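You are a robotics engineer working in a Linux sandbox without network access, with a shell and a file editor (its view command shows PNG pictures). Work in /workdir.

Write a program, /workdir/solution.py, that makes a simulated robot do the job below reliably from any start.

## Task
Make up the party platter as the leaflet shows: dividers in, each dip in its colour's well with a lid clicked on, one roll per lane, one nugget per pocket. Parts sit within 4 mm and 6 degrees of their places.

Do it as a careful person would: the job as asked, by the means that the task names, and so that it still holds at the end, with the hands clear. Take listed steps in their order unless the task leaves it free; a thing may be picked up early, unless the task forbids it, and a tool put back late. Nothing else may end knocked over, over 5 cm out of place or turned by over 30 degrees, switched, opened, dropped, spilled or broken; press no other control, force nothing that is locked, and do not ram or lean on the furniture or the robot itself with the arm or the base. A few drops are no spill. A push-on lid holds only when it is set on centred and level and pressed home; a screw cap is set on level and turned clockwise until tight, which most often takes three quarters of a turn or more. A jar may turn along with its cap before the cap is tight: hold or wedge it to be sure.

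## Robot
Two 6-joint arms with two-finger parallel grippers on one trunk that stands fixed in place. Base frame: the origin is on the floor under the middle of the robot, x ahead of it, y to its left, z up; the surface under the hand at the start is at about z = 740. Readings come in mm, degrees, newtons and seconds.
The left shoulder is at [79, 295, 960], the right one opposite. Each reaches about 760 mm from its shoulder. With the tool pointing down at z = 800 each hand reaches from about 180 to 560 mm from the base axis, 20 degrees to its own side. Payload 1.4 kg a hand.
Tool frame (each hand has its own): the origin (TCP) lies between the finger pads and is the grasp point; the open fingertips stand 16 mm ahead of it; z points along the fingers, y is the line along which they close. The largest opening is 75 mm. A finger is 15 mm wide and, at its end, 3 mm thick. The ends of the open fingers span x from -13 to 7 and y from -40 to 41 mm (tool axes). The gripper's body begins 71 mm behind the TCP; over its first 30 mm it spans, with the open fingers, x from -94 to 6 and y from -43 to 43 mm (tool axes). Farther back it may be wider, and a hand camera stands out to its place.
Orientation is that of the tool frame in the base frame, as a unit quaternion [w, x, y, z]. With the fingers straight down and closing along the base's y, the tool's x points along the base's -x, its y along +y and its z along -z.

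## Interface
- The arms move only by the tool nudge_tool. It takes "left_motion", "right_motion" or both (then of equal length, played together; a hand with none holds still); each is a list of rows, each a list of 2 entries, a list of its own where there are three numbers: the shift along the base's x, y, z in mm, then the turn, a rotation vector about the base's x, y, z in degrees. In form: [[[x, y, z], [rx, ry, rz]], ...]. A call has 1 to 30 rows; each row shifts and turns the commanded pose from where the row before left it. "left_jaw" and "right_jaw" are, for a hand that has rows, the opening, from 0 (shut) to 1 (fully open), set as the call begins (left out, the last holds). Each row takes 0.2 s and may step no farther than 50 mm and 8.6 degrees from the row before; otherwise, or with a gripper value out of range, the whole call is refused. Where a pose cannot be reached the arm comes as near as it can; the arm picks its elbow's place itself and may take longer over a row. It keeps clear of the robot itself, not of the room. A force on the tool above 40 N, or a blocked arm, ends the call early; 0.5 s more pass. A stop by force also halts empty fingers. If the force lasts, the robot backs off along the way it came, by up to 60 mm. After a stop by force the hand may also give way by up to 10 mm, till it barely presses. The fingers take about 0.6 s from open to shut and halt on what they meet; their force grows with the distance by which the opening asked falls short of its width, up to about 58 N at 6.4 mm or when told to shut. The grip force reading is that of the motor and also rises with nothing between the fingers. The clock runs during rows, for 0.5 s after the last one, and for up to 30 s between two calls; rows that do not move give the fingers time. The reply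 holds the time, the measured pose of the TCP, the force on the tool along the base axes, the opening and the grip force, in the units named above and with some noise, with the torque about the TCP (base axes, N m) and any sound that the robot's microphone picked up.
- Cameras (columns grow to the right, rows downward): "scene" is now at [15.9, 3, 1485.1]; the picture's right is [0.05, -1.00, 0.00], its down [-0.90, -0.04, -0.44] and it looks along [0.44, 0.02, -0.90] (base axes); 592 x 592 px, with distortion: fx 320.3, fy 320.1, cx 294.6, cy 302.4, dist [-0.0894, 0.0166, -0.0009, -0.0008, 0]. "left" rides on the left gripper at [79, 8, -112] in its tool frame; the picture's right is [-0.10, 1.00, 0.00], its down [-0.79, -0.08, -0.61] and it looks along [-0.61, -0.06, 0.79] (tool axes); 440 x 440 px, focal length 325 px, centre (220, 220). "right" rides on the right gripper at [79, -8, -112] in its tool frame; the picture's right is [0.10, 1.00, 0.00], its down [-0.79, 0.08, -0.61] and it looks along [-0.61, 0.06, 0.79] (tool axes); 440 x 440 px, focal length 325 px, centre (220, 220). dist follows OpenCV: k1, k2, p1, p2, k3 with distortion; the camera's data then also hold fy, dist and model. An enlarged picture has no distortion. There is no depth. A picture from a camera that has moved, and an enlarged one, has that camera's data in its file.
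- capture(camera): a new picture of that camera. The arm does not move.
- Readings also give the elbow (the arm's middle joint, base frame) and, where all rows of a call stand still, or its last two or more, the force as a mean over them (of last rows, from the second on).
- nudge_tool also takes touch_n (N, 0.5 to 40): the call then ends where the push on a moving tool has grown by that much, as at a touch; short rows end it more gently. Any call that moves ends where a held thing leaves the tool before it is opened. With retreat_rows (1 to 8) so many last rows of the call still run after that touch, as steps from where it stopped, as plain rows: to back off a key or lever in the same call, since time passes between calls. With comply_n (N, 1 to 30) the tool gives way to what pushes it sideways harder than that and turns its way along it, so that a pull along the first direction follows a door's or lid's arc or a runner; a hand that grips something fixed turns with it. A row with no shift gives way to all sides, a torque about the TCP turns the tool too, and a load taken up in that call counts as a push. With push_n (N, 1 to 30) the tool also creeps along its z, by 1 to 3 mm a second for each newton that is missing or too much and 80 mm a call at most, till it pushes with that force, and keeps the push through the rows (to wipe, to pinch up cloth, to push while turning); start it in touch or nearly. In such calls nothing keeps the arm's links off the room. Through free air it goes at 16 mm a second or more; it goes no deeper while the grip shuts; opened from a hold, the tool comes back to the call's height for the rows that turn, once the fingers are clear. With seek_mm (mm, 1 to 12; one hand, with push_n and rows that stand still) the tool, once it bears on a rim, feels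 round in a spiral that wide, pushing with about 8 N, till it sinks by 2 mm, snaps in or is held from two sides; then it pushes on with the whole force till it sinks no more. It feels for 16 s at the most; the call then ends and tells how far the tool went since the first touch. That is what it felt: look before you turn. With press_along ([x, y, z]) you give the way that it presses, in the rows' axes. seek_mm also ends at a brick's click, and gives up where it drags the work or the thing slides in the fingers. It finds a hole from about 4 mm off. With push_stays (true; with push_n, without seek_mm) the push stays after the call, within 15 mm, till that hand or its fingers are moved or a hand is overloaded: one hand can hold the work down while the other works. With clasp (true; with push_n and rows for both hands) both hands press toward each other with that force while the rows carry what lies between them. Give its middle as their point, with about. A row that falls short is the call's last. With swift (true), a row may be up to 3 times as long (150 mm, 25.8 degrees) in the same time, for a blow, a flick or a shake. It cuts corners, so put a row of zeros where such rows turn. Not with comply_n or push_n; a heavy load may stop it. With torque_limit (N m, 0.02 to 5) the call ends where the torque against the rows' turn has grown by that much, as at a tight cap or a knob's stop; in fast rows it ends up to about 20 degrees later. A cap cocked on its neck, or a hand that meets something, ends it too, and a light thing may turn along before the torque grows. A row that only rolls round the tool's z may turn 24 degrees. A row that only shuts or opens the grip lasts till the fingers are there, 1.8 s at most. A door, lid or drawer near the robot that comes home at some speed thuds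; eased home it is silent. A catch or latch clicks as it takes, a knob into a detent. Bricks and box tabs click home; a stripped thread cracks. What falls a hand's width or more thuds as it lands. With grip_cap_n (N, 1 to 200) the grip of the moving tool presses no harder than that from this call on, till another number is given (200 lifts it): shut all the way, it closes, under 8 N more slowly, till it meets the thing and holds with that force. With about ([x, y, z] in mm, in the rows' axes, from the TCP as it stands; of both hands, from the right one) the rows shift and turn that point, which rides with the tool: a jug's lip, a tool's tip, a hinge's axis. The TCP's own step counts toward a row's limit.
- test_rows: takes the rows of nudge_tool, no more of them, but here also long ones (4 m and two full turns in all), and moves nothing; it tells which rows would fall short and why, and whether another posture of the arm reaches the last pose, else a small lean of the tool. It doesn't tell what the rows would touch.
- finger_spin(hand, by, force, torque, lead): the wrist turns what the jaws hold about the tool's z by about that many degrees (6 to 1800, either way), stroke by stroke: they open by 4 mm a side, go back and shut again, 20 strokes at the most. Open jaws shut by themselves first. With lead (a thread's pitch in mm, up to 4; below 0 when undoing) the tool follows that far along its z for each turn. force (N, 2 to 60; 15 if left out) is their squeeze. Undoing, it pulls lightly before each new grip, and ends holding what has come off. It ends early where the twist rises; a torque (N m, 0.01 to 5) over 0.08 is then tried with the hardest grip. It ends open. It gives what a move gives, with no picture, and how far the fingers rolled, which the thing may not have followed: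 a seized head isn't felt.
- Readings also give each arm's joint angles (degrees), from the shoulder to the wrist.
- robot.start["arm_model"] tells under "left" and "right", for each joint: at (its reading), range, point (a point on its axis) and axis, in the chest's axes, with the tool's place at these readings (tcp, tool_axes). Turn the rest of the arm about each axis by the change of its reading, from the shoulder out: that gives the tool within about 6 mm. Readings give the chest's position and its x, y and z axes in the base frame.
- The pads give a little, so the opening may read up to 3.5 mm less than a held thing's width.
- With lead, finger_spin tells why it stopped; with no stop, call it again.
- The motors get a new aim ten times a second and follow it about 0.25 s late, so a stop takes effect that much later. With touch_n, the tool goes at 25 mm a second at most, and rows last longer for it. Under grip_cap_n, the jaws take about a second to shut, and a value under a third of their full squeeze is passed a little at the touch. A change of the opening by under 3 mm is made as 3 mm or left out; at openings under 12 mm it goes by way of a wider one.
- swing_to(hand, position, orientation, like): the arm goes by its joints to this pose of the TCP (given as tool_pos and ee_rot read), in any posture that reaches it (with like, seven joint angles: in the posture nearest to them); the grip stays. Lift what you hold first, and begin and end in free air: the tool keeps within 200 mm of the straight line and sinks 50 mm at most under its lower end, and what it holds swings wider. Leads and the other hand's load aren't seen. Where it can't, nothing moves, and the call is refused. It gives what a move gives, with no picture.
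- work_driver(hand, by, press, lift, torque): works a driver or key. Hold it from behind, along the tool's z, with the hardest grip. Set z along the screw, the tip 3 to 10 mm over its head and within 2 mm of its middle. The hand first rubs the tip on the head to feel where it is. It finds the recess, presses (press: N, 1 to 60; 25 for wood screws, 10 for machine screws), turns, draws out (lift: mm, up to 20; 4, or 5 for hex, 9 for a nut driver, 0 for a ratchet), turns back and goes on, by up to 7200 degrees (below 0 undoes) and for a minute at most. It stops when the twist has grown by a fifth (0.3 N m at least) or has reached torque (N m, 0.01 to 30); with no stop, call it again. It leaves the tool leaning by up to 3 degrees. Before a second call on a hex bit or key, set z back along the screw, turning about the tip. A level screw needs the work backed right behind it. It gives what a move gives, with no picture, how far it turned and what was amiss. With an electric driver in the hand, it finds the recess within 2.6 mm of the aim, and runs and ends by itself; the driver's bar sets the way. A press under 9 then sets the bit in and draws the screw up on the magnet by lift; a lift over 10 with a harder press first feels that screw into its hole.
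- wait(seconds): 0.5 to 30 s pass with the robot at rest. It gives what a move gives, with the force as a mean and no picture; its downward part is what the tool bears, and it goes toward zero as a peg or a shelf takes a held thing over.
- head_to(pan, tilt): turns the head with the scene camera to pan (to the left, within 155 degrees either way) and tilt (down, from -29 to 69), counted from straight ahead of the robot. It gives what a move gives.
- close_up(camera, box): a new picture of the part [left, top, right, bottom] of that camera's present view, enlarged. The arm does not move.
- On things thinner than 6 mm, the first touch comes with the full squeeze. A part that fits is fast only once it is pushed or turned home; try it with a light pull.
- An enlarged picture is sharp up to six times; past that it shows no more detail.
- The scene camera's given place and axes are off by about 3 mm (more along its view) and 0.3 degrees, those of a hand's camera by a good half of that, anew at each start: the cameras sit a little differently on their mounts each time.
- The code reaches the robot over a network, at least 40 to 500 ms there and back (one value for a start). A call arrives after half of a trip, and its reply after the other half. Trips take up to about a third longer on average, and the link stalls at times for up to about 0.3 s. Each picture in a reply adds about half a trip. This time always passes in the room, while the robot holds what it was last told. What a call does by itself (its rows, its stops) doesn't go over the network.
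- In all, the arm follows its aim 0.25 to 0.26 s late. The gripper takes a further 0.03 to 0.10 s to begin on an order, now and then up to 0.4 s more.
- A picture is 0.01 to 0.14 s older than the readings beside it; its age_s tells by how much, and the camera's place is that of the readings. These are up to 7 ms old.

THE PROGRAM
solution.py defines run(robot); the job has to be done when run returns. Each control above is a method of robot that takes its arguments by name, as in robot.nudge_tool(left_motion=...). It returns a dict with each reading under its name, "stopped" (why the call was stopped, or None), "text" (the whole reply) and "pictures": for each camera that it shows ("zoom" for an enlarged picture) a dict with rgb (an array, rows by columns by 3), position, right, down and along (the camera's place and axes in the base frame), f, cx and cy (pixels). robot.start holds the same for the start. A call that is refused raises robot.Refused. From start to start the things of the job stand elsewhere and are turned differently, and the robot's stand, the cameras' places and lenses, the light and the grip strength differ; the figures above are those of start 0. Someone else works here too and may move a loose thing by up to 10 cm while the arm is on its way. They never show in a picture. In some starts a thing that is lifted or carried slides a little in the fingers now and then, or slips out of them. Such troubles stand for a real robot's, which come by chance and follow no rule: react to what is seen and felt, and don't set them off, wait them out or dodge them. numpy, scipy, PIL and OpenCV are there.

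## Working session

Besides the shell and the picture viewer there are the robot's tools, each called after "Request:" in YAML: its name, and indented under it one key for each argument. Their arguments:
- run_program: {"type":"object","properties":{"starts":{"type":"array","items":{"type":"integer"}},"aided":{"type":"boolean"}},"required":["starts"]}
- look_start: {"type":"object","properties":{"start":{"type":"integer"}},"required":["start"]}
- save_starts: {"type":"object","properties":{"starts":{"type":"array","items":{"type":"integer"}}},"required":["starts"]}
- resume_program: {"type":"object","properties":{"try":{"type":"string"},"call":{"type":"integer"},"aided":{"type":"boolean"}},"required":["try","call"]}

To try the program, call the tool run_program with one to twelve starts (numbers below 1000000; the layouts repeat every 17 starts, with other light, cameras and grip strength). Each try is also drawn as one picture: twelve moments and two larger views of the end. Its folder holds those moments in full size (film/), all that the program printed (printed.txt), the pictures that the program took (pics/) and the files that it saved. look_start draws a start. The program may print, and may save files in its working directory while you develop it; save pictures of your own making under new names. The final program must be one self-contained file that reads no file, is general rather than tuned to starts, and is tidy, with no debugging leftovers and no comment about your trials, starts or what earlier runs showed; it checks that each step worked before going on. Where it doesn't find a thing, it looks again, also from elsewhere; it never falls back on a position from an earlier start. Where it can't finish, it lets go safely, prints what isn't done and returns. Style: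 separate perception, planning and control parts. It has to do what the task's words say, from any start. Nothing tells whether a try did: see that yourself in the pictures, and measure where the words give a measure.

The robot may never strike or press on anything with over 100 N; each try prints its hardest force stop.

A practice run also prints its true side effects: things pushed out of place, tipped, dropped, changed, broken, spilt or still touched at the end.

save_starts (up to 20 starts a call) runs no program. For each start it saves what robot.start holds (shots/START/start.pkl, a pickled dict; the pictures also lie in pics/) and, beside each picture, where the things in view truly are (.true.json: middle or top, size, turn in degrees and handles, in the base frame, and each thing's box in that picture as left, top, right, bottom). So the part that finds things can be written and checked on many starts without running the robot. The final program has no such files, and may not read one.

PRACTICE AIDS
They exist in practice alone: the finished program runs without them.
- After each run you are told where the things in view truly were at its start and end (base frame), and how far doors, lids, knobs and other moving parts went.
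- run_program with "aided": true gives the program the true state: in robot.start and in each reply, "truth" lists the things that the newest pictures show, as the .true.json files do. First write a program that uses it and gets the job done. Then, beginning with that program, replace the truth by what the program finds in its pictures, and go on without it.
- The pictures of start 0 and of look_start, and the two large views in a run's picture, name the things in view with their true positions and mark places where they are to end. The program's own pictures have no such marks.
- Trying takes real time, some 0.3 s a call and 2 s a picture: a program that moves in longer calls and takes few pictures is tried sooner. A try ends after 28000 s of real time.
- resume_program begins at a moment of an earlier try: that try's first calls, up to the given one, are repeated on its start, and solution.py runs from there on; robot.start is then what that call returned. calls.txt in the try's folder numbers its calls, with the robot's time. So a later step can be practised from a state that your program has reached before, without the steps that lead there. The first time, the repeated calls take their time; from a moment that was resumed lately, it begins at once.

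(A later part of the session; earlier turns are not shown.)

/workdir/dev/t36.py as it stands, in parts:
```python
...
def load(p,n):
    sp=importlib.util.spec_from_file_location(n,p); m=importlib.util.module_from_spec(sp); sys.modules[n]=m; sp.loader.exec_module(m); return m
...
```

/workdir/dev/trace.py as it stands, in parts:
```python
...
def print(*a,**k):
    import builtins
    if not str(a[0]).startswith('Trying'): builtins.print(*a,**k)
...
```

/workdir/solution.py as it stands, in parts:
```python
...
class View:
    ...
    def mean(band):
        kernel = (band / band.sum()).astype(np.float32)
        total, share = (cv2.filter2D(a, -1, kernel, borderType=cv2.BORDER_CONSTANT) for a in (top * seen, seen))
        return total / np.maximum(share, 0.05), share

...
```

```bash
cd /workdir; cp tmp/final_053.py solution.py; cat > dev/t38.py <<'E'
import glob,collections,numpy as np
S=collections.defaultdict(list)
for f in sorted(glob.glob('/workdir/runs/059_*/out.txt')):
    ser=collections.defaultdict(list)
    for l in open(f):
        w=l.split()
        if w and w[0]=='R': ser[int(w[1])].append([float(x) for x in w[2:]])
    for k,v in ser.items():
        v=np.array(v); S[v[0,1]].append((f,k,v))
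for t,L in S.items():
    n=0;b=0;al=[]
    for f,k,v in L:
        ended=len(v)<60
        m=len(v)-3 if ended else len(v)
        n+=m; b+=ended; al.append(v[:max(m-1,0)])
        if ended: print(t,f[-18:-8],k,len(v),[tuple(x) for x in v[-5:,4:6]])
    al=np.vstack(al)
    print('TARGET',t,'grips',n,'breaks',b,'of',len(L),'gap pct',np.percentile(al[:,4],[0,1,5,50,95]),'F pct',np.percentile(al[:,5],[5,50,95,99,100]),'stopped',al[:,6].mean())
E
python3 dev/t38.py | sed 's/np.float64//g'; grep -h -i "broken" runs/059_*/printed.txt | head -20
```

```text
0.0 9_start358 0 51 [((22.7), (6.9)), ((18.2), (16.5)), ((20.2), (2.2)), ((19.8), (2.6)), ((18.6), (4.3))]
0.0 9_start358 3 15 [((25.3), (2.7)), ((21.8), (7.3)), ((22.1), (4.0)), ((22.1), (4.1)), ((23.4), (1.9))]
0.0 9_start359 2 24 [((25.6), (2.1)), ((20.5), (21.4)), ((22.7), (1.8)), ((23.0), (1.5)), ((19.5), (6.7))]
0.0 9_start359 5 5 [((23.4), (5.4)), ((21.1), (20.2)), ((21.4), (4.7)), ((21.4), (4.1)), ((23.0), (2.1))]
0.0 9_start360 2 18 [((25.7), (1.9)), ((20.3), (8.4)), ((22.2), (2.3)), ((16.4), (4.3)), ((17.2), (6.1))]
0.0 9_start360 5 10 [((22.6), (6.7)), ((19.5), (18.7)), ((18.7), (8.3)), ((18.7), (5.8)), ((20.7), (2.4))]
0.0 9_start361 4 24 [((25.2), (3.2)), ((18.1), (12.4)), ((19.2), (4.9)), ((20.0), (1.9)), ((19.2), (5.1))]
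0.0 9_start364 1 20 [((26.2), (0.7)), ((18.4), (18.8)), ((18.8), (6.2)), ((19.0), (5.4)), ((20.6), (2.4))]
0.0 9_start364 4 33 [((22.4), (6.7)), ((22.2), (7.1)), ((21.0), (2.8)), ((22.4), (3.0)), ((22.8), (1.7))]
0.0 9_start365 4 11 [((21.9), (4.7)), ((22.1), (4.9)), ((21.9), (4.1)), ((23.7), (2.1)), ((19.2), (7.0))]
0.0 9_start366 5 18 [((22.1), (4.0)), ((22.1), (4.7)), ((21.8), (4.6)), ((21.8), (4.7)), ((23.5), (2.0))]
0.0 9_start367 2 35 [((23.2), (5.0)), ((19.4), (18.6)), ((19.6), (5.6)), ((19.6), (5.4)), ((19.8), (4.8))]
TARGET 0.0 grips 468 breaks 12 of 16 gap pct [ 0.    21.8   22.2   23.65  26.045] F pct [ 1.6    4.     6.745  7.098 18.7  ] stopped 0.0022123893805309734
25.2 9_start358 1 11 [((25.6), (2.0)), ((24.3), (3.6)), ((25.3), (0.0)), ((25.3), (0.1)), ((23.4), (0.5))]
25.2 9_start360 0 13 [((25.7), (1.6)), ((24.6), (3.3)), ((25.0), (0.1)), ((26.1), (0.1)), ((26.1), (0.0))]
25.2 9_start361 2 12 [((24.4), (3.5)), ((25.2), (1.5)), ((23.7), (0.3)), ((25.5), (0.0)), ((23.7), (0.4))]
25.2 9_start361 5 3 [((26.3), (0.1)), ((23.3), (0.0)), ((25.2), (0.0))]
25.2 9_start367 3 20 [((25.9), (1.9)), ((23.0), (5.6)), ((26.3), (0.0)), ((25.4), (0.1)), ((23.4), (0.7))]
TARGET 25.2 grips 644 breaks 5 of 15 gap pct [22.8 23.  23.4 25.6 26.2] F pct [ 1.445  2.4    5.2    5.6   11.9  ] stopped 0.5238095238095238
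24.0 9_start358 2 22 [((25.3), (2.0)), ((25.0), (2.7)), ((24.6), (0.1)), ((22.4), (0.0)), ((22.4), (0.1))]
24.0 9_start358 5 23 [((23.0), (4.5)), ((25.6), (1.8)), ((24.3), (0.0)), ((23.4), (0.5)), ((23.4), (0.1))]
24.0 9_start359 4 37 [((22.7), (6.4)), ((25.6), (2.3)), ((24.0), (0.1)), ((22.1), (1.0)), ((23.4), (0.5))]
24.0 9_start360 1 3 [((23.8), (0.2)), ((22.6), (0.3)), ((24.6), (0.2))]
24.0 9_start360 4 20 [((25.4), (2.7)), ((25.7), (2.3)), ((23.4), (0.1)), ((22.6), (0.8)), ((24.6), (0.0))]
24.0 9_start361 0 9 [((26.3), (1.5)), ((25.5), (2.2)), ((23.7), (0.1)), ((24.4), (0.1)), ((22.6), (0.4))]
24.0 9_start361 3 47 [((23.7), (4.5)), ((26.3), (1.5)), ((24.1), (0.1)), ((22.9), (0.4)), ((22.2), (0.6))]
24.0 9_start364 0 21 [((23.2), (3.9)), ((24.8), (12.0)), ((23.0), (0.0)), ((25.0), (0.0)), ((23.6), (0.1))]
24.0 9_start364 3 16 [((23.4), (5.1)), ((26.0), (1.8)), ((23.6), (0.1)), ((24.4), (0.1)), ((22.4), (0.3))]
24.0 9_start365 0 34 [((25.3), (2.8)), ((25.8), (1.6)), ((20.2), (3.7)), ((22.9), (0.3)), ((25.0), (0.2))]
24.0 9_start365 3 10 [((25.9), (1.9)), ((22.7), (5.7)), ((22.2), (0.3)), ((23.2), (0.0)), ((22.2), (0.5))]
24.0 9_start366 1 8 [((26.0), (1.8)), ((25.8), (2.3)), ((23.5), (0.1)), ((22.4), (0.0)), ((22.4), (0.1))]
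24.0 9_start366 4 45 [((22.1), (4.7)), ((22.4), (5.2)), ((24.4), (0.0)), ((22.4), (0.2)), ((22.4), (0.2))]
24.0 9_start367 1 3 [((23.9), (0.1)), ((22.0), (0.0)), ((25.0), (0.1))]
24.0 9_start367 4 31 [((24.7), (2.3)), ((24.5), (1.6)), ((24.3), (0.0)), ((22.3), (0.1)), ((22.3), (0.7))]
TARGET 24.0 grips 344 breaks 15 of 16 gap pct [21.8   22.629 22.7   25.2   26.1  ] F pct [1.545 2.65  6.1   6.9   7.9  ] stopped 0.37575757575757573
```

```bash
cd /workdir; cat src/85_handling.py
```

```text
# ======================================================================================
# Control: taking, putting and pressing
# ======================================================================================

PARKED = np.array([-38.0, -8, 97, 72, 90, 0])


@dataclass
class Load:
    """A part in a hand."""
    move: Move
    taken: np.ndarray          # the part in the tool's frame, as it was gripped
    held: np.ndarray           # the same, as last seen
    origin: np.ndarray         # where it was taken from
    gap: float
    goal: np.ndarray           # in the frame of the platter, if it lies on that
    attempts: int = 0


class Hands:
    """Carries out single moves, one arm at a time, and checks each against the cameras and the readings."""
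    SETTLE = 6                 # rows that it takes a hand to stand quite still
    GROPING = np.array([(0, 0, 0), (1.5, 0, 0), (0, 1.2, 0), (0, -1.2, 0), (-1.5, 0, 0), (0, 0, 0), (3, 0, 0), (-3, 0, 0)])

    def __init__(self, arms, table, cameras):
        self.arms, self.table, self.cameras = arms, table, cameras
        self.load = None

    def other(self, arm):
        return next(other for other in self.arms.values() if other is not arm)

    # ---- through free air

    def outline(self, arm, gap):
        """Points of a hand and of what it holds, in the tool's frame."""
        points = hand_points(gap, gap)
        if self.load and self.load.move.hand == arm.hand:
            half = self.load.move.part.kind.half
            points = np.vstack([points, apply(self.load.held, surface(-half, half, 20))])
        return points

    def rise(self, arm):
        """Lifts a hand clear of the table; an arm that is nearly straight also draws it in."""
        for _ in range(4):
            tool = arm.pose
            lowest = apply(tool, self.outline(arm, arm.gap))[:, 2].min()
            if lowest > CARRY_HEIGHT - 12:
                return
            inward = unit((shoulder(arm.hand) - tool[:3, 3]) * [1, 1, 0])
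            lines = [arm.line_to(shifted(hovering(tool, lowest), inward * pull)) for pull in (0, 15, 40)]
            arm.follow(next((line for line in lines if line[:, 2].min() > min(JOINT_LOW[2], arm.joints[2] - 1)), lines[-1]), 7)
        raise Setback(f"the {arm.hand} hand does not come free")

    def go(self, arm, q, gap=None):
        if np.isnan(q).any():
            raise Setback(f"the {arm.hand} arm does not reach")
        self.rise(arm)
        room = Room(self.table, without=self.load.move.part if self.load else None)
        widest = max(arm.gap, gap or 0)
        for stops in ([q], [PARKED * [0.3, 1, 1, 1, 1, 1], q]):
            legs = [route(arm.model, room, start, end, self.outline(arm, widest), widest)
                    for start, end in zip([arm.joints, *stops], stops)]
            if all(leg is not None for leg in legs):
                return arm.follow(np.vstack(legs), 25 if self.load else 35, gap, self.SETTLE)
        raise Setback(f"the {arm.hand} arm finds no free way")

    def park(self, arm):
        if abs(arm.joints - PARKED).max() > 4:
            self.go(arm, PARKED)

    def travel(self, arm, tool, gap=None):
        self.park(self.other(arm))
        self.go(arm, arm.model.joints(tool), gap)

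    def look_at(self, arm, target, yaw, tilt=0.0, distance=280.0):
        """A view of a point from the hand's camera, if the arm finds a pose for it."""
        tool = lookout(arm.model, Room(self.table), target, yaw, tilt, distance)
        if tool is not None:
            self.travel(arm, tool, FULL_GAP)
            return self.cameras.capture(arm.hand)

    def watch(self, arm, target):
        """Puts a hand where it sees a point from its own side and leaves room for the other hand there."""
        room, side = Room(self.table), SIDE[arm.hand]
        room.fence(target[1] - side * 100, side)
        tool = lookout(arm.model, room, target + UP * 30, 90 * side, 10, 380)
        self.go(arm, PARKED if tool is None else arm.model.joints(tool), 0)

    # ---- the fingers

    def tip_room(self, tool, narrowest, widest):
        """How far the fingertips stay above the ground between two openings."""
        tips = apply(tool, np.vstack([finger_points(gap, gap + 2) for gap in np.arange(narrowest, max(widest, narrowest) + 1, 2)]))
        return (tips[:, 2] - self.table.ground(tips)).min()

    def clear_tips(self, arm, narrowest, widest, headroom=0.8):
        """Lifts a hand a little if its fingertips would scrape the ground."""
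        for _ in range(2):
            lack = headroom - self.tip_room(arm.pose, narrowest, widest)
            if lack > 0:
                arm.glide(shifted(arm.pose, UP * min(lack + 0.7, 3)), 3)

    def let_go(self, arm, gap):
        """Opens the fingers; where something holds them back, it eases off and tries a little higher."""
        self.clear_tips(arm, arm.gap, gap, 1.8 if self.load.move.part.kind.give else 0.8)
        arm.set_gap(gap)
        if arm.gap < gap - 3:
            arm.set_gap(arm.gap - 1)
            arm.glide(shifted(arm.pose, UP * 4), 3)
            arm.set_gap(gap)
        self.load = None

    # ---- taking

    def approach(self, move, leniency):
        """Brings the hand over a part and looks at it and its neighbours; tells whether it lies as thought."""
        arm, part, before = self.arms[move.hand], move.part, move.part.pose
        above = hovering(part.pose @ move.grip, part.corners[:, 2].min())
        self.travel(arm, above, move.pick_gap)
        view = self.cameras.capture(arm.hand)
        if view.clear(view.project(part.corners)).mean() < 0.4:
            view = self.look_at(arm, part.centre, 0, -30) or view
            self.travel(arm, above, move.pick_gap)
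        if self.table.on_platter(part.pose, 40):
            self.table.sight(view)
        fit = self.table.locate(part, [view], 9)
        if not convincing(part.kind, fit, leniency):
            self.table.forget([part])
            self.table.false_leads.append(part.centre)
            raise Setback(f"the {part.kind.name} is not where it was")
        part.pose = fit.pose
        self.check_neighbours(part, view)
        if part.pose[:3, 0] @ before[:3, 0] < 0:
            move.turn_round()
            before = before @ frame(R=rz(180))
        return norm(difference(part.pose, before)[3:]) < 25

    def check_neighbours(self, part, view):
        near = [other for other in self.table.around(part, 110) if view.sighted or not self.table.on_platter(other.pose)]
        doubtful = self.table.review([view], near)
        if doubtful and self.table.review([self.cameras.close_up(part.centre + block([130, 130, 0]))], doubtful):
            raise Setback(f"something near the {part.kind.name} has been moved")

    def grip(self, arm, move):
        """Shuts the fingers on a part. A soft one that lies askew gives way: they must not creep on and crush it."""
        kind = move.part.kind
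        arm.shut(kind.grip_force)
        if not (arm.grips and move.width - 8 < arm.gap < move.width + 3):
            raise Setback(f"the fingers missed the {kind.name}")
        if kind.give and arm.gap < move.width - kind.give and arm.squeeze < 1.2 * kind.grip_force:
            arm.set_gap(arm.gap - 0.3)

    def take(self, move):
        arm, part, kind = self.arms[move.hand], move.part, move.part.kind
        tool, tips = part.pose @ move.grip, [[0, 0, FINGER_TIP]]
        above = hovering(tool, part.corners[:, 2].min())
        arm.trim_gap(move.pick_gap)
        entry = part.corners[:, 2].max() - apply(tool, tips)[0, 2]
        if not arm.come_down(tool, way_out(tool), entry, tips, min((move.pick_gap - move.width) / 2 - 1, 2)):
            raise Setback(f"the fingers do not get down beside the {kind.name}")
        leaning = abs(tool[2, 1]) > 0.3      # then the lower finger leaves the ground as it shuts
        self.clear_tips(arm, move.width - kind.give, move.width if leaning else move.pick_gap)
        try:
            self.grip(arm, move)
        except Setback:
            arm.set_gap(move.pick_gap)
            raise
        planned = inverse(move.grip)
        held = changed(planned, difference(inverse(arm.pose) @ part.pose, planned) * [1, 0, 1, 0, 1, 0])
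        goal = inverse(self.table.platter) @ move.goal if self.table.on_platter(move.goal) else None
        self.load = Load(move, held, held, arm.pose @ held, arm.gap, goal)
        arm.back_off(shifted(arm.pose, (above - tool)[:3, 3]))

    def rake(self, move):
        """Draws a part along the table with the backs of the shut fingers."""
        arm, part = self.arms[move.hand], move.part
        tool, pull = part.pose @ move.grip, (move.goal - part.pose)[:3, 3] * [1, 1, 0]
        if not arm.come_down(tool, way_out(tool), 15, [[0, 0, FINGER_TIP]], 1.5):
            raise Setback(f"the fingers do not get down behind the {part.kind.name}")
        arm.glide(shifted(tool, pull - UP * move.dip), 4)
        part.pose = shifted(part.pose, pull - 4 * unit(pull))
        arm.back_off(hovering(arm.pose, part.corners[:, 2].min()))

    def weigh_up_load(self, views):
        """Measures how the load lies in the hand; tells whether it is still there."""
        load, part, arm = self.load, self.load.move.part, self.arms[self.load.move.hand]
        tool = views[0].pose @ inverse(arm.model.mount)
        part.pose, kind = tool @ load.held, part.kind
        axes = np.kron(np.eye(2), tool[:3, :3])
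        shape = squashed(kind, load.held[1, :3], load.move.width - arm.gap - PAD_GIVE) if kind.give else kind
        masks, doubt = [(view, self.table.hiding(view, part)) for view in views], axes @ IN_HAND[kind] @ axes.T
        fit = fit_part(shape, masks, tool @ load.taken, doubt, part.pose, 7)
        slid = fit_part(shape, masks, fit.pose, 4 * doubt, reach=10)
        if slid.matched > 1.2 * fit.matched and convincing(kind, slid, 0.3):
            fit, load.taken = slid, inverse(tool) @ slid.pose
        seen = convincing(kind, fit, 0.3)
        if seen:
            part.pose = fit.pose
        load.held = inverse(arm.pose) @ part.pose
        return arm.grips and abs(arm.gap - load.gap) < 12 and (seen or arm.squeeze > 0.45)

    def check_load(self):
        """Forgets a load that is no longer in the hand."""
        if self.load:
            arm = self.arms[self.load.move.hand]
            arm.call([arm.STILL] * 10)
            if not self.weigh_up_load([self.cameras.capture(arm.hand)]):
                self.table.forget([self.load.move.part])
                self.load = None

    # ---- putting

    def views_of(self, part, arm, on_platter):
        """A hand's view of a part. It sees too little of a divider: the other cameras add to that."""
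        own = self.cameras.capture(arm.hand)
        if not on_platter:
            return [own]
        further = [self.cameras.capture(self.other(arm).hand), self.cameras.platter()] if part.kind is DIVIDER else []
        seen = self.table.sight_all([own, *further])
        if not seen and not self.table.sight(self.cameras.platter()):
            raise Setback("the platter is not where it was")
        return [own] + [view for view in seen if view is not own]

    def lower(self, goal):
        """Brings the load down to a pose; tells whether it got there."""
        kind, arm = self.load.move.part.kind, self.arms[self.load.move.hand]
        tool = goal @ inverse(self.load.held)
        if kind.give:
            tool = shifted(tool, UP * np.clip(2.8 - self.tip_room(tool, arm.gap, arm.gap + 10), 0, 3))
        ends = apply(self.load.held, [(x * kind.half[0] * (not kind.round), 0, 0) for x in (-1, 1)])
        arm.come_down(tool, way_out(tool), kind.entry, ends, 0.9 if kind is DIVIDER else 1.3)
        if kind is DIVIDER and arm.JAMMED < arm.above(tool) < RING_TOP - FLOOR + 3:
            arm.feel_in()
        self.table.calibration.loosen_platter(0.25, 0.06)
        return arm.above(tool) < arm.JAMMED + 3 * kind.food

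    def put(self, goal):
        """Sets the load down at a pose and draws the hand back."""
        load, part, arm = self.load, self.load.move.part, self.arms[self.load.move.hand]
        relative, on_platter = inverse(self.table.platter) @ goal, self.table.on_platter(goal)
        tool = goal @ inverse(load.held)
        lift = (hovering(tool, goal[2, 3] - part.kind.half[2]) - tool)[:3, 3]
        if part.kind is DIVIDER and on_platter:
            self.watch(self.other(arm), goal[:3, 3])
        else:
            self.park(self.other(arm))
        self.go(arm, arm.model.joints(shifted(tool, lift)))
        arm.heard = ""
        for aside in np.zeros((3, 3)) if part.kind.food else self.GROPING @ rz(heading(tool)).T:
            part.pose = arm.pose @ load.held
            if not self.weigh_up_load(self.views_of(part, arm, on_platter)):
                raise Setback(f"the {part.kind.name} slipped out")
            goal = self.table.platter @ relative if on_platter else goal
            if self.lower(shifted(goal, aside)):
                break
            arm.back_off(shifted(goal @ inverse(load.held), lift), self.SETTLE)
        else:
            raise Setback(f"the {part.kind.name} does not go in")
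        part.pose = arm.pose @ load.held
        self.let_go(arm, max(load.move.release_gap, arm.gap + 6))
        arm.back_off(shifted(arm.pose, lift), self.SETTLE)

    def check_put(self, move):
        """Sees where a part has come to rest."""
        arm, part, table = self.arms[move.hand], move.part, self.table
        views = self.views_of(part, arm, table.on_platter(part.pose))
        fit = table.locate(part, views, likely=table.resting(CUP, part.pose)[0] if part.kind is CUP else None)
        if not convincing(part.kind, fit, 0.2):
            raise Setback(f"the {part.kind.name} is not where it was put")
        part.pose = fit.pose
        self.check_neighbours(part, views[0])

    def press(self, lid, hand, tool):
        """Presses a lid home with shut fingertips; tells whether it clicked."""
        arm, above = self.arms[hand], hovering(tool, lid.centre[2])
        self.travel(arm, above, 0)
        arm.heard = ""
        arm.come_down(shifted(tool, UP), UP, 2, [[0, 0, FINGER_TIP]], 2)
        for force in (12, 22, 30):
            if not arm.clicked:
                arm.push_down(force)
        arm.back_off(above)
        self.table.calibration.loosen_platter(0.25, 0.06)
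        return arm.clicked

    def leave(self):
        """Sets down whatever is still held, back where it came from, and takes both hands away."""
        if self.load:
            with suppress(Setback):
                self.put(self.load.origin)
        if self.load:
            with suppress(Setback):
                self.set_down_here()
        for arm in self.arms.values():
            with suppress(Setback):
                self.park(arm)

    def set_down_here(self):
        arm = self.arms[self.load.move.hand]
        foot = apply(arm.pose, self.outline(arm, arm.gap))[:, 2].min()
        with suppress(Setback):
            arm.come_down(shifted(arm.pose, UP * (TABLE - foot)), UP, foot - TABLE, [[0, 0, 0]], np.inf)
        self.let_go(arm, self.load.move.pick_gap)
```

```bash
cd /workdir; cat src/80_arm.py; ls src
```

```text
# ======================================================================================
# Control: one arm
# ======================================================================================

class Setback(Exception):
    """A step did not go as planned; the job looks again and tries anew."""


class Arm:
    """Moves one arm to true poses, making up for its errors and for the friction in its joints."""
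    STILL = [[0.0, 0.0, 0.0], [0.0, 0.0, 0.0]]
    FRICTION = np.array([0.1, 0.3, 0.1, 0.14, 0.15, 0.14])     # how far a joint's aim leads it while it turns
    CHANCE = np.array([0.3, 0.2, 0.55, 0.55, 0.3, 0.3])        # the share of a joint's miss that will not recur
    JAMMED = 4.0

    def __init__(self, robot, hand, calibration):
        self.robot, self.hand, self.calibration = robot, hand, calibration
        self.reply, self.lead, self.heard = robot.start, np.zeros(6), ""

    @property
    def model(self):
        return self.calibration.arm(self.hand)

    @property
    def joints(self):
        """The joints' readings, refined by that of the tool's position, which is finer."""
        q = np.delete(self.reply[self.hand + "_joint angles"], 2)
        tool, *nudged = forward(self.hand, q + np.vstack([np.zeros(6), np.eye(6) / 10]))[:, :3, 3]
        J = (nudged - tool).T * 10
        return q + J.T @ np.linalg.solve(J @ J.T + 2 * np.eye(3), self.reply[self.hand + "_tool_pos"] - tool)

    @property
    def pose(self):
        return self.model.true_pose(self.joints)

    @property
    def gap(self):
        return float(self.reply[self.hand + "_finger_gap"])

    @property
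    def grips(self):
        return self.gap > 1.2

    @property
    def squeeze(self):
        return float(self.reply[self.hand + "_finger_force"])

    @property
    def clicked(self):
        return "snap" in self.heard or "click" in self.heard

    def call(self, rows, **options):
        try:
            self.reply = self.robot.nudge_tool(**{self.hand + "_motion": rows}, **options)
        except self.robot.Refused as refusal:
            raise Setback(f"a move of the {self.hand} arm was refused: {refusal}") from refusal
        self.heard += str(self.reply.get("heard") or "")

    def send(self, rows, gap=None, **options):
        if gap is not None:
            options[self.hand + "_jaw"] = float(np.clip(gap / FULL_GAP, 0, 1))
        for first in range(0, len(rows), 30):
            self.call(rows[first:first + 30], **options)
            if self.reply["stopped"] or "out of reach" in self.reply["text"]:
                self.lead = np.zeros(6)
                raise Setback(f"the {self.hand} arm was stopped: {self.reply['stopped'] or 'out of reach'}")

    def follow(self, path, speed, gap=None, rest=2):
        """Takes the arm through a list of joint angles, at most `speed` mm in a row, and lets it come to rest."""
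        if np.isnan(path).any():
            raise Setback(f"the {self.hand} arm does not reach")
        q, lead = self.joints, self.lead
        aims = [q + lead]
        for target in path:
            lead = lead + ramp(abs(target - q), 0.03, 0.15) * (self.FRICTION * np.sign(target - q) - lead)
            aims += [q + lead] * (len(aims) == 1 and len(path) > 1) + [target + lead]
            q = target
        poses = [forward(self.hand, aims[0])]
        for a, b in zip(aims, aims[1:]):
            shift, turn = np.linalg.norm(difference(forward(self.hand, b), poses[-1]).reshape(2, 3), axis=1)
            count = int(max(shift, turn * 3, turn * speed / 7, abs(b - a)[2] * 7) / speed) + 1
            poses += list(forward(self.hand, np.linspace(a, b, count + 1)[1:]))
        rows = [difference(b, a).reshape(2, 3).tolist() for a, b in zip(poses, poses[1:])]
        self.send(rows + [self.STILL] * rest, gap)
        self.lead = lead + self.CHANCE * np.clip(q - self.joints, -1.5, 1.5)

    def line_to(self, goal):
        """The joint angles along a straight line to a pose."""
        model, here = self.model, self.pose
        way = difference(goal, here)
        count = int(max(norm(way[:3]) / 6, norm(way[3:]) / 2)) + 1
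        return np.array([model.joints(changed(here, way * k / count)) for k in range(1, count + 1)])

    def glide(self, goal, speed=7.0, rest=2):
        self.follow(self.line_to(goal), speed, rest=rest)

    def above(self, goal, way=UP):
        return float((self.pose - goal)[:3, 3] @ way)

    def back_off(self, goal, rest=2):
        """Rises to a pose, even if the command has sunk far beyond what the tool was pressing on."""
        for _ in range(5):
            self.glide(goal, rest=rest)
            if self.above(goal) > -8:
                return
        raise Setback(f"the {self.hand} hand does not come free")

    def come_down(self, goal, way, entry, points, tolerance):
        """Comes down on a pose in stages, each of which makes up for the miss of the one before.

        It passes the height `entry` only once some points of the tool are in line within a tolerance,
        and it stops where the tool is held up. Tells whether it got there.
        """
        for height in (15, 9, 5.5, 3.5, 3, 2.5, 2.5, 2.5, 2.5):
            self.glide(shifted(goal, way * (entry + height)), 7 if height > 10 else 3)
            off = np.cross(apply(self.pose, points) - apply(goal, points), way)
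            if height < 4 and np.linalg.norm(off, axis=1).max() < tolerance:
                break
        for height in np.linspace(entry, 0, int(entry / 7) + 3)[1:]:
            for _ in range(2):
                self.glide(shifted(goal, way * height), 3)
                if self.above(goal, way) < height + (self.JAMMED if height else 1.5):
                    break
            if self.above(goal, way) > height + self.JAMMED:
                return False
        return True

    def set_gap(self, gap):
        self.send([self.STILL] * 6, gap)

    def trim_gap(self, gap):
        """Sets the opening closely; a small change goes by way of a narrower one."""
        if 0.7 < abs(self.gap - gap) < JAW_STEP + 0.5:
            self.set_gap(gap - 2.5 * JAW_STEP)
        if abs(self.gap - gap) > 0.7:
            self.set_gap(gap)

    def shut(self, force):
        self.send([self.STILL] * 9, 0, grip_cap_n=force)

    def push_down(self, force, **options):
        self.call([self.STILL] * 10, push_n=force, press_along=[0, 0, -1], **options)
        self.lead = np.zeros(6)

    def feel_in(self):
        """Feels round for the opening on whose rim the load stands."""
        self.push_down(9, seek_mm=3.5)


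10_geometry.py
20_robot.py
30_parts.py
40_views.py
50_platter.py
55_sight.py
57_furniture.py
60_table.py
65_cameras.py
70_room.py
75_moves.py
80_arm.py
85_handling.py
90_job.py
```

```bash
cd /workdir; cat dev/t37.py; cat dev/trace.py; grep -n "pick_openings" -A22 src/75_moves.py | head -70; grep -n "ROLL = " -B2 -A12 src/30_parts.py; ls runs/059_start361; tail -5 runs/059_start361/printed.txt
```

```text
import pickle,glob,numpy as np,collections
rows=[]
for d in sorted(glob.glob('/workdir/runs/0[2345]*')):
    try: L=pickle.load(open(d+'/log.pkl','rb'))
    except Exception: continue
    for i,(name,k,o) in enumerate(L):
        if name=='nudge_tool' and isinstance(o,dict) and k.get('grip_cap_n',99)<=4 and i:
            h='left' if 'left_motion' in k else 'right'
            p=next(L[j][2] for j in range(i-1,-1,-1) if isinstance(L[j][2],dict) and h+'_finger_gap' in L[j][2])
            rows.append((int(d[14:17]),int(''.join(c for c in d.split('start')[1] if c.isdigit()) or 0),i,k['grip_cap_n'],p[h+'_finger_gap'],o[h+'_finger_gap'],o[h+'_finger_force'],o['t']-p['t']))
R=np.array(rows); np.save('/workdir/tmp/shuts.npy',R)
for run in np.unique(R[:,0]):
    for cap in np.unique(R[R[:,0]==run,3]):
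        r=R[(R[:,0]==run)&(R[:,3]==cap)]
        print(int(run),cap,len(r),'gap<21.5:',int(((r[:,5]<21.5)).sum()),'start gaps',collections.Counter(r[:,4].round().astype(int)).most_common(3),'f pct',np.percentile(r[:,6],[5,25,50,75,95,100]).round(1))

# ---- development tracing
import time as _t, traceback as _tb
def _desc(m):
    R=m.grip[:3,:3]; lean=np.degrees(np.arcsin(R[2,1])); tilt=np.degrees(np.arctan2(-R[2,0],-R[2,2])); yaw=np.degrees(np.arctan2(-R[0,1],R[1,1]))
    return '%s %s(%d,%d)->(%d,%d)%s c%.1f y%d t%d l%d a%d g%d/%d/%d'%(m.hand[0],m.part.kind.name,*m.part.centre[:2],*m.goal[:2,3],'' if m.place else '*',m.cost,round(yaw),round(tilt),round(lean),m.grip[0,3]*(m.part.kind in(ROLL,DIVIDER)),m.width,m.pick_gap,m.release_gap)
def _wrap(cls,name,before=None,after=None):
    f=getattr(cls,name)
    def g(*a,**k):
        c=before(*a,**k) if before else None
        o=f(*a,**k)
        if after: after(o,c,*a,**k)
        return o
    setattr(cls,name,g)
_S={'lag':[],'fits':[],'n':0}
def _n(): return '#%d'%(len(_S['log'].log)-1)
def _tr(part):
    L=_S['log'].log; tr=next((o['truth'] for _,_,o in L[::-1][:3] if o.get('truth')),None)
    if not tr: return ''
    c=[t for t in tr if part.kind.name in t['name'] and norm(np.array(t['centre'])-part.centre)<25]
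    if not c: return ''
    t=min(c,key=lambda t:norm(np.array(t['centre'])-part.centre))
    return 'ERR %s yaw %.0f tilt %s'%(part.centre-t['centre'],0 if part.kind.round else wrap(heading(part.pose)-t['yaw']-90*(part.kind is DIVIDER),180),t['tilt'])
def _ap(o,c,s,m,*a): say('  seen',_n(),difference(m.part.pose,c),_S['fit'],_tr(m.part))
def _ab(s,m,*a): say(_n(),'t%d'%s.arms[m.hand].reply['t'],'MOVE',_desc(m)); return m.part.pose
_wrap(Hands,'approach',_ab,_ap)
_fp=fit_part
def fit_part(kind,views,expected,doubt,start=None,reach=5.0):
    f=_fp(kind,views,expected,doubt,start,reach); _S['lastfit']=(kind.name,f.matched,f.visible); return f
def _loc(o,c,s,part,views,reach=6,likely=None):
    if reach==9 or _S.get('want') is part: _S['fit']=(o.matched,o.visible)
_wrap(Table,'locate',None,_loc)
def _si(o,c,s,v): say('  sight',_n(),v.camera,o,_S['pf'],difference(v.pose,c)[:3]) if not o or _S.get('v') else None
_pf=fit_platter
def fit_platter(*a,**k): f=_pf(*a,**k); _S['pf']=(f.matched,f.visible); return f
_wrap(Table,'sight',lambda s,v:v.pose,_si)
_wrap(Hands,'weigh_up_load',lambda s,p:s.load.held,lambda o,c,s,p:say('  held',_n(),difference(s.load.held,c),_S['lastfit'],'platter',_S.get('pf'),_tr(s.load.move.part)))
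def _cd(s,*a): _S['cd']=len(_S['log'].log)
_wrap(Arm,'come_down',_cd,lambda o,c,s,goal,*a:say('  down',_n(),len(_S['log'].log)-_S['cd'],'miss',difference(s.pose,goal),'' if o else 'JAM'))
_wrap(Arm,'shut',None,lambda o,c,s,force:say('  shut',s.gap,s.reply[s.hand+'_finger_force']))
_wrap(Arm,'set_gap',None,lambda o,c,s,gap:say('  gap short',_n(),gap,s.gap) if abs(gap-s.gap)>2 else None)
_wrap(Hands,'clear_tips',lambda s,arm,*a:(arm.pose,_n()),lambda o,c,s,arm,*a:say('  tips up',_n(),difference(arm.pose,c[0])[:3]) if _n()!=c[1] else None)
def print(*a,**k):
    import builtins
    if not str(a[0]).startswith('Trying'): builtins.print(*a,**k)
_wrap(Arm,'push_down',lambda s,f,**k:s.pose,lambda o,c,s,f,**k:say('  push',f,s.reply.get('heard'),difference(s.pose,c),s.reply[s.hand+'_contact_force'],s.reply['stopped'] or '',s.reply['text'].split('head pan')[1][20:] if k else ''))
def _cp(o,c,s,m): say('  put',_n(),_S['fit'],difference(m.part.pose,s.table.goal(m.place) if m.place else m.goal)[:3],np.array(s.table.miss(m.part,m.place)) if m.place else '',_tr(m.part)); _S['want']=0
_wrap(Hands,'check_put',lambda s,m:_S.update(want=m.part),_cp)
_wrap(Job,'recover',lambda s,e:say(_n(),'SETBACK',e,_S.get('fit')))
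_wrap(Job,'survey',None,lambda o,c,s:say(_n(),'survey',[len(s.table.parts_of(k)) for k,_ in LEAFLET_STEPS]))
_wrap(Hands,'look_at',None,lambda o,c,s,arm,t,*a:say(_n(),'look',arm.hand,t,bool(o)) if not o or _S.get('ready') else None)
def _rd(o,c,s): _S['ready']=1; say('ready',[len(s.table.parts_of(k)) for k,_ in LEAFLET_STEPS],'platter',s.calibration.state[30:],'offsets',s.calibration.state[9:12],s.calibration.state[21:24])
_wrap(Job,'get_ready',None,_rd)
_wrap(Table,'review',None,lambda o,c,s,v,p:say('  gone',_n(),[(q.kind.name,q.centre) for q in o]) if o else None)
def _fo(o,c,s,path,speed,gap=None,rest=2): _S['lag'].append((s.hand,c[0],np.array(path),s.joints,c[1],s.lead,speed,len(_S['log'].log)-1))
_wrap(Arm,'follow',lambda s,*a,**k:(s.joints,s.lead),_fo)
def _se(o,c,s,*a,**k):
    x={k:v for k,v in s.reply.items() if k.split('_')[0].split()[0] not in('left','right','chest','head','t','text','truth','pictures') and v}
    if x: say('  reply',_n(),x)
_wrap(Arm,'send',None,_se)
def _cv(o,c,s,camera,picture): _S.setdefault('views',[]).append((len(_S['log'].log)-1,camera,s.table.calibration.state.copy(),s.table.calibration.covariance.copy(),[(p.kind.name,p.pose,p.hue) for p in s.table.parts],{h:a.reply for h,a in s.arms.items()}))
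_wrap(Cameras,'view',None,_cv)
def _rp(s):
    T=s.table; _S['world']=(T.boards,T.leaflet,T.clips,[p.hue for p in T.places])
    say('END',_n(),'t',s.arms['left'].reply['t'],[(pl.kind.name[0],*np.round(T.miss(T.occupant(pl),pl),1).tolist()) if T.occupant(pl) else None for pl in T.places]); say('platter',s.calibration.state[30:])
_wrap(Job,'report',_rp)
_wrap(Job,'__init__',None,lambda o,c,s,r:_S.update(job=s))
_run=run
def run(robot):
    robot=_S['log']=Log(robot); t0=_t.time()
    try: _run(robot)
    except Exception: say(_tb.format_exc()); print('CRASH',_tb.format_exc()[-600:])
    finally:
        T=_S['job'].table; say('real %.0f s'%(_t.time()-t0)); robot.save(); _pk.dump({'lag':_S['lag'],'views':_S.get('views'),'world':(T.boards,T.leaflet,T.clips,[p.hue for p in T.places])},open('dev.pkl','wb'))
69:def pick_openings(kind):
70-    """The fingers shut step by step; on a soft part, a step is to end just after they have met it.
71-
72-    They also meet it more gently after a longer run-up.
73-    """
74-    if not kind.give:
75-        return PICK_OPENINGS
76-    return [(JAW_STEP * round(wider / JAW_STEP) + 0.6, margin, headroom, 1.8 * price)
77-            for wider, margin, headroom, price in PICK_OPENINGS]
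78-
79-
80-@dataclass
81-class Move:
82-    """One pick and place, or one pull with shut fingers."""
83-    part: Part
84-    hand: str
85-    grip: np.ndarray           # the tool in the part's frame
86-    width: float               # of the part between the fingers; none for a pull
87-    pick_gap: float
88-    release_gap: float
89-    goal: np.ndarray           # where the part is let go
90-    cost: float
91-    place: Place = None        # none for a stop on the way
--
157:                                     grips.tools[chosen], grips.widths[chosen], pick_openings(part.kind))
158-            self.known_picks[key] = chosen, costs + own[chosen], gaps
159-        return self.known_picks[key]
160-
161-    def direct(self, part, start, goal, limit=np.inf):
162-        """The best single move that takes a part from one pose to another for less than a limit."""
163-        kind, grips, room, best = part.kind, grips_for(part.kind, start), self.room(part), None
164-        for tier, (hand, model) in itertools.product(zip(self.TIERS, self.TIERS[1:]), self.models.items()):
165-            if tier[0] >= limit:
166-                break
167-            chosen, pick_costs, pick_gaps = self.picks(part, start, hand, tier)
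168-            for turn, drop in itertools.product(like_turns(kind), (0, 1.5, 3) if kind.food else (0,)):
169-                able = np.flatnonzero(pick_costs < limit)
170-                end = shifted(turned(goal, turn), UP * drop)
171-                tools, widths = grips.tools[chosen[able]], grips.widths[chosen[able]]
172-                costs, gaps = rate_grips(model, room, kind, end, tools, widths, RELEASE_OPENINGS)
173-                costs += pick_costs[able] + 0.3 * drop + abs(wrap(heading(end) - heading(start))) / 200
174-                if costs.min(initial=np.inf) < limit:
175-                    k, limit = costs.argmin(), costs.min()
176-                    best = Move(part, hand, tools[k], widths[k], pick_gaps[able[k]], gaps[k], end, limit)
177-        return best
178-
179-    def stops(self, part):
--
302:        openings = pick_openings(move.part.kind) if move.width else STAYING_SHUT
303-        cost, move.pick_gap = move.rate(self.models[move.hand], self.room(move.part), move.part.pose, openings)
304-        return np.isfinite(cost)
305-
306-    def press(self, lid):
307-        """The hand and the tool pose that put shut fingertips on the middle of a lid."""
308-        R = pointing(*combinations(ALL_ROUND, range(-20, 36, 5)))
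309-        lowest = np.c_[np.clip(-R[:, 2, 0] * 30, -4, 5), 0 * R[:, 2, 0], 0 * R[:, 2, 0] + FINGER_TIP]
310-        tools = frame(lid.centre + UP * LID.half[2] - (R @ lowest[..., None])[..., 0], R)
311-        costs = {hand: strain(model, tools, 0) + strain(model, hovering(tools, lid.centre[2]), 0) + 10 * (1 + R[:, 2, 2])
312-                 for hand, model in self.models.items()}
313-        hand = min(costs, key=lambda hand: costs[hand].min())
314-        return hand, tools[costs[hand].argmin()]
315-
316-    def next_move(self, places):
317-        return next(filter(None, map(self.fill, places)), None)
318-
319-
81-CUP = Kind("dip", 3, np.array([25.5, 25.5, 16]), lathe((20, -16), (25.5, 16), count=32), (20, 20), 10, 10.5, (4, 8), round=True)
82-LID = Kind("lid", 3, np.array([28.7, 28.7, 4.4]), lathe((28.7, -4.4), (28.7, 4.4)), (28, 28), 10, 6, (2.6, 4), round=True)
83:ROLL = Kind("roll", 6, np.array([50.3, 14.3, 11.5]), ROLL_HULL, (47, 5), 2.5, 9, (3.0, 4.2), outline=ROLL_OUTLINE, give=4.0)
84-NUGGET = Kind("nugget", 6, np.array([24.3, 17.8, 11]), NUGGET_HULL, (15, 11), 6.5, 7, (2.5, 4.2), outline=NUGGET_OUTLINE)
85-SAUCE_RADIUS, SAUCE_LEVEL, CUP_LIP = 23.3, 11.0, (24.2, 25.6)
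86-SAUCE = replace(CUP, outline=lathe((18.3, -15.7), (22.6, 11.5), count=60))     # as it shows through a cup's wall
87-ON_EDGE = 45.0                                     # a part that slants more than this lies on its edge or its side
88-CUP_ON_SIDE = 80.0                                 # the slant of a cup that has fallen over
89-ROLL_LEAN = 28.0                                   # a roll beside a board may lean on it by this much, unseen
90-LID_INNER, LID_OVERLAP = 26.1, 6.0
91-DIVIDER_RIDGE = 119.4, 2.0, 16.5                   # where a divider's ends and its top edge show
92-CLIP_RAIL = box((-110, -8, -19), (110, 8, -6))     # holds the clips in which a divider stands at first
93-
94-LEAFLET_STEPS = [(DIVIDER, SLOTS), (CUP, WELLS), (LID, WELLS), (ROLL, LANES), (NUGGET, POCKETS)]
95-
calls.txt
film
film.png
out.txt
pics
printed.txt
solution.py
```

```bash
cd /workdir; grep "^R [25] " runs/059_start361/out.txt; grep "^R 0 " runs/059_start361/out.txt; grep "^R 1 " runs/059_start358/out.txt; head -c 1500 runs/059_start361/calls.txt
```

```text
R 2 0 25.2 2.5 44.0 25.9 2.1 0
R 2 1 25.2 2.5 43.7 26.3 2.5 0
R 2 2 25.2 2.5 44.0 23.7 5.2 1
R 2 3 25.2 2.5 43.7 24.4 3.5 1
R 2 4 25.2 2.5 44.4 23.7 4.7 1
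R 2 5 25.2 2.5 43.7 24.4 3.8 1
R 2 6 25.2 2.5 44.4 23.7 5.0 1
R 2 7 25.2 2.5 43.7 24.4 3.5 1
R 2 8 25.2 2.5 44.4 25.2 1.5 1
R 2 9 25.2 2.5 44.0 23.7 0.3 0
R 2 10 25.2 2.5 44.4 25.5 0.0 0
R 2 11 25.2 2.5 44.4 23.7 0.4 0
R 5 0 25.2 2.5 44.0 26.3 0.1 0
R 5 1 25.2 2.5 44.0 23.3 0.0 0
R 5 2 25.2 2.5 44.0 25.2 0.0 0
R 0 0 24.0 2.5 44.0 25.5 2.1 0
R 0 1 24.0 2.5 43.7 26.3 1.4 0
R 0 2 24.0 2.5 44.0 25.5 1.3 0
R 0 3 24.0 2.5 43.7 24.4 3.6 0
R 0 4 24.0 2.5 44.4 26.3 1.5 0
R 0 5 24.0 2.5 44.0 25.5 2.2 0
R 0 6 24.0 2.5 43.7 23.7 0.1 1
R 0 7 24.0 2.5 43.7 24.4 0.1 0
R 0 8 24.0 2.5 43.7 22.6 0.4 0
R 1 0 25.2 2.5 43.5 24.3 2.7 1
R 1 1 25.2 2.5 44.2 23.4 5.2 1
R 1 2 25.2 2.5 44.5 23.4 4.6 1
R 1 3 25.2 2.5 43.5 25.6 2.5 1
R 1 4 25.2 2.5 44.5 23.7 5.0 1
R 1 5 25.2 2.5 43.5 26.2 1.8 0
R 1 6 25.2 2.5 44.2 25.6 2.0 0
R 1 7 25.2 2.5 43.8 24.3 3.6 1
R 1 8 25.2 2.5 44.5 25.3 0.0 1
R 1 9 25.2 2.5 44.2 25.3 0.1 0
R 1 10 25.2 2.5 44.2 23.4 0.5 0
1 3.4 s nudge_tool
2 9.2 s nudge_tool
3 9.4 s capture
4 10.9 s close_up
5 18.0 s nudge_tool
6 18.3 s capture
7 23.7 s nudge_tool
8 23.9 s capture
9 30.9 s nudge_tool
10 31.9 s nudge_tool
11 32.0 s capture
12 36.5 s nudge_tool
13 36.7 s capture
14 43.2 s nudge_tool
15 43.4 s close_up
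16 50.2 s nudge_tool
17 50.3 s capture
18 55.7 s nudge_tool
19 55.9 s capture
20 63.0 s nudge_tool
21 63.9 s nudge_tool
22 64.1 s capture
23 68.5 s nudge_tool
24 68.9 s capture
25 75.8 s nudge_tool
26 76.0 s close_up
27 76.3 s capture
28 77.5 s close_up
29 77.8 s close_up
30 78.2 s close_up
31 78.5 s close_up
32 78.7 s close_up
33 87.8 s nudge_tool
34 88.0 s capture
35 95.4 s nudge_tool
36 95.6 s capture
37 98.0 s nudge_tool
38 100.2 s nudge_tool
39 101.7 s nudge_tool
40 103.0 s nudge_tool
41 105.1 s nudge_tool
42 106.7 s nudge_tool
43 108.2 s nudge_tool
44 109.7 s nudge_tool
45 112.6 s nudge_tool
46 113.9 s nudge_tool
47 115.2 s nudge_tool
48 118.1 s nudge_tool
49 119.4 s nudge_tool
50 120.8 s nudge_tool
51 123.5 s nudge_tool
52 124.8 s nudge_tool
53 126.1 s nudge_tool
54 128.9 s nudge_tool
55 130.2 s nudge_tool
56 131.3 s nudge_tool
57 134.2 s nudge_tool
58 135.5 s nudge_tool
59 136.8 s nudge_tool
60 139.7 s nudge_tool
61 141.0 s nudge_tool
62 142.4 s nudge_tool
63 145.2 s nudge_tool
64 146.5 s nudge_tool
65 147.8 s nudge_tool
66 150.6 s nudge_tool
67 151.9 s nudge_tool
68 153.2 s nudge_tool
69 156.1 s nudge_tool
70 157.4 s nudge_tool
71 160.5 s nudge_tool
72 164.6 s nudge_tool
73 164.8 s captur
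```

```bash
cd /workdir; python3 dev/t37.py | sed 's/np.int64//g' | tail -22; python3 - <<'E'
import numpy as np
R=np.load('/workdir/tmp/shuts.npy')
r=R[(R[:,3]==2.5)&(R[:,0]<=52)]
print(len(r)); 
for lo,hi in [(0,36),(36,39),(39,42),(42,45),(45,48),(48,52),(52,80)]:
    s=r[(r[:,4]>=lo)&(r[:,4]<hi)]
    if len(s): print(lo,hi,len(s),np.percentile(s[:,6],[5,25,50,75,95,99,100]).round(1),np.percentile(s[:,5],[0,1,5,50,95]).round(1))
E
```

```text
23 4.0 12 gap<21.5: 0 start gaps [((42), 4), ((33), 3), ((37), 3)] f pct [2.8 4.4 5.2 5.9 7.1 7.2]
24 4.0 38 gap<21.5: 0 start gaps [((43), 23), ((33), 7), ((34), 4)] f pct [2.6 3.2 5.8 6.5 7.3 7.6]
25 4.0 50 gap<21.5: 0 start gaps [((43), 45), ((44), 2), ((32), 1)] f pct [2.6 3.2 5.  6.2 6.7 7.4]
26 4.0 61 gap<21.5: 1 start gaps [((43), 49), ((42), 4), ((33), 3)] f pct [2.7 3.1 4.9 6.1 7.1 7.6]
27 4.0 78 gap<21.5: 1 start gaps [((43), 55), ((42), 6), ((37), 6)] f pct [2.9 4.6 5.7 6.4 7.1 7.5]
28 4.0 110 gap<21.5: 3 start gaps [((43), 77), ((42), 8), ((44), 8)] f pct [0.  2.6 4.  6.2 7.1 7.9]
33 1.6 49 gap<21.5: 0 start gaps [((44), 36), ((38), 6), ((35), 5)] f pct [1.1 1.7 2.  3.3 4.  4.1]
34 1.6 94 gap<21.5: 4 start gaps [((44), 61), ((35), 19), ((38), 6)] f pct [ 1.   1.6  2.   3.3  4.  17.4]
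35 2.5 66 gap<21.5: 4 start gaps [((44), 57), ((35), 5), ((43), 3)] f pct [1.6 2.1 2.7 4.8 5.6 6.4]
36 2.5 12 gap<21.5: 0 start gaps [((44), 8), ((38), 3), ((35), 1)] f pct [1.3 1.6 2.2 4.4 5.4 5.5]
37 2.5 9 gap<21.5: 0 start gaps [((38), 7), ((35), 1), ((44), 1)] f pct [1.5 1.8 2.  4.8 5.2 5.4]
38 2.5 76 gap<21.5: 0 start gaps [((44), 68), ((35), 6), ((38), 1)] f pct [1.6 2.  2.6 5.1 6.  6.6]
39 2.5 68 gap<21.5: 0 start gaps [((44), 65), ((35), 2), ((34), 1)] f pct [1.5 2.  2.3 5.  6.2 7. ]
44 2.5 64 gap<21.5: 1 start gaps [((44), 58), ((35), 4), ((34), 1)] f pct [1.6 1.9 2.4 4.9 5.9 6.7]
48 2.5 46 gap<21.5: 0 start gaps [((44), 38), ((43), 3), ((38), 2)] f pct [1.5 1.9 2.4 4.8 6.1 6.7]
48 2.8 26 gap<21.5: 0 start gaps [((44), 24), ((34), 1), ((38), 1)] f pct [1.7 2.  2.2 3.1 5.7 6.1]
48 3.1 18 gap<21.5: 0 start gaps [((44), 16), ((35), 1), ((38), 1)] f pct [1.7 2.4 3.  5.3 6.3 7. ]
49 2.5 28 gap<21.5: 0 start gaps [((44), 21), ((38), 3), ((35), 3)] f pct [1.6 1.9 2.6 4.  5.5 6.6]
50 2.5 152 gap<21.5: 60 start gaps [((44), 145), ((37), 2), ((35), 2)] f pct [1.5 2.2 3.5 5.1 6.2 7.1]
51 2.5 60 gap<21.5: 0 start gaps [((44), 52), ((38), 3), ((35), 2)] f pct [1.6 2.1 3.3 4.7 6.2 6.4]
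52 2.5 60 gap<21.5: 0 start gaps [((44), 50), ((35), 4), ((43), 3)] f pct [1.6 1.9 2.7 5.1 5.8 6.4]
641
0 36 38 [1.6 2.4 4.4 5.1 6.3 6.6 6.7] [17.3 17.7 18.6 23.2 25.9]
36 39 28 [1.6 1.9 2.2 4.6 5.3 5.5 5.5] [18.7 19.1 20.7 25.2 25.7]
42 45 575 [1.5 2.  2.7 5.  6.1 6.6 7.1] [16.5 17.5 19.2 24.6 26.2]
```

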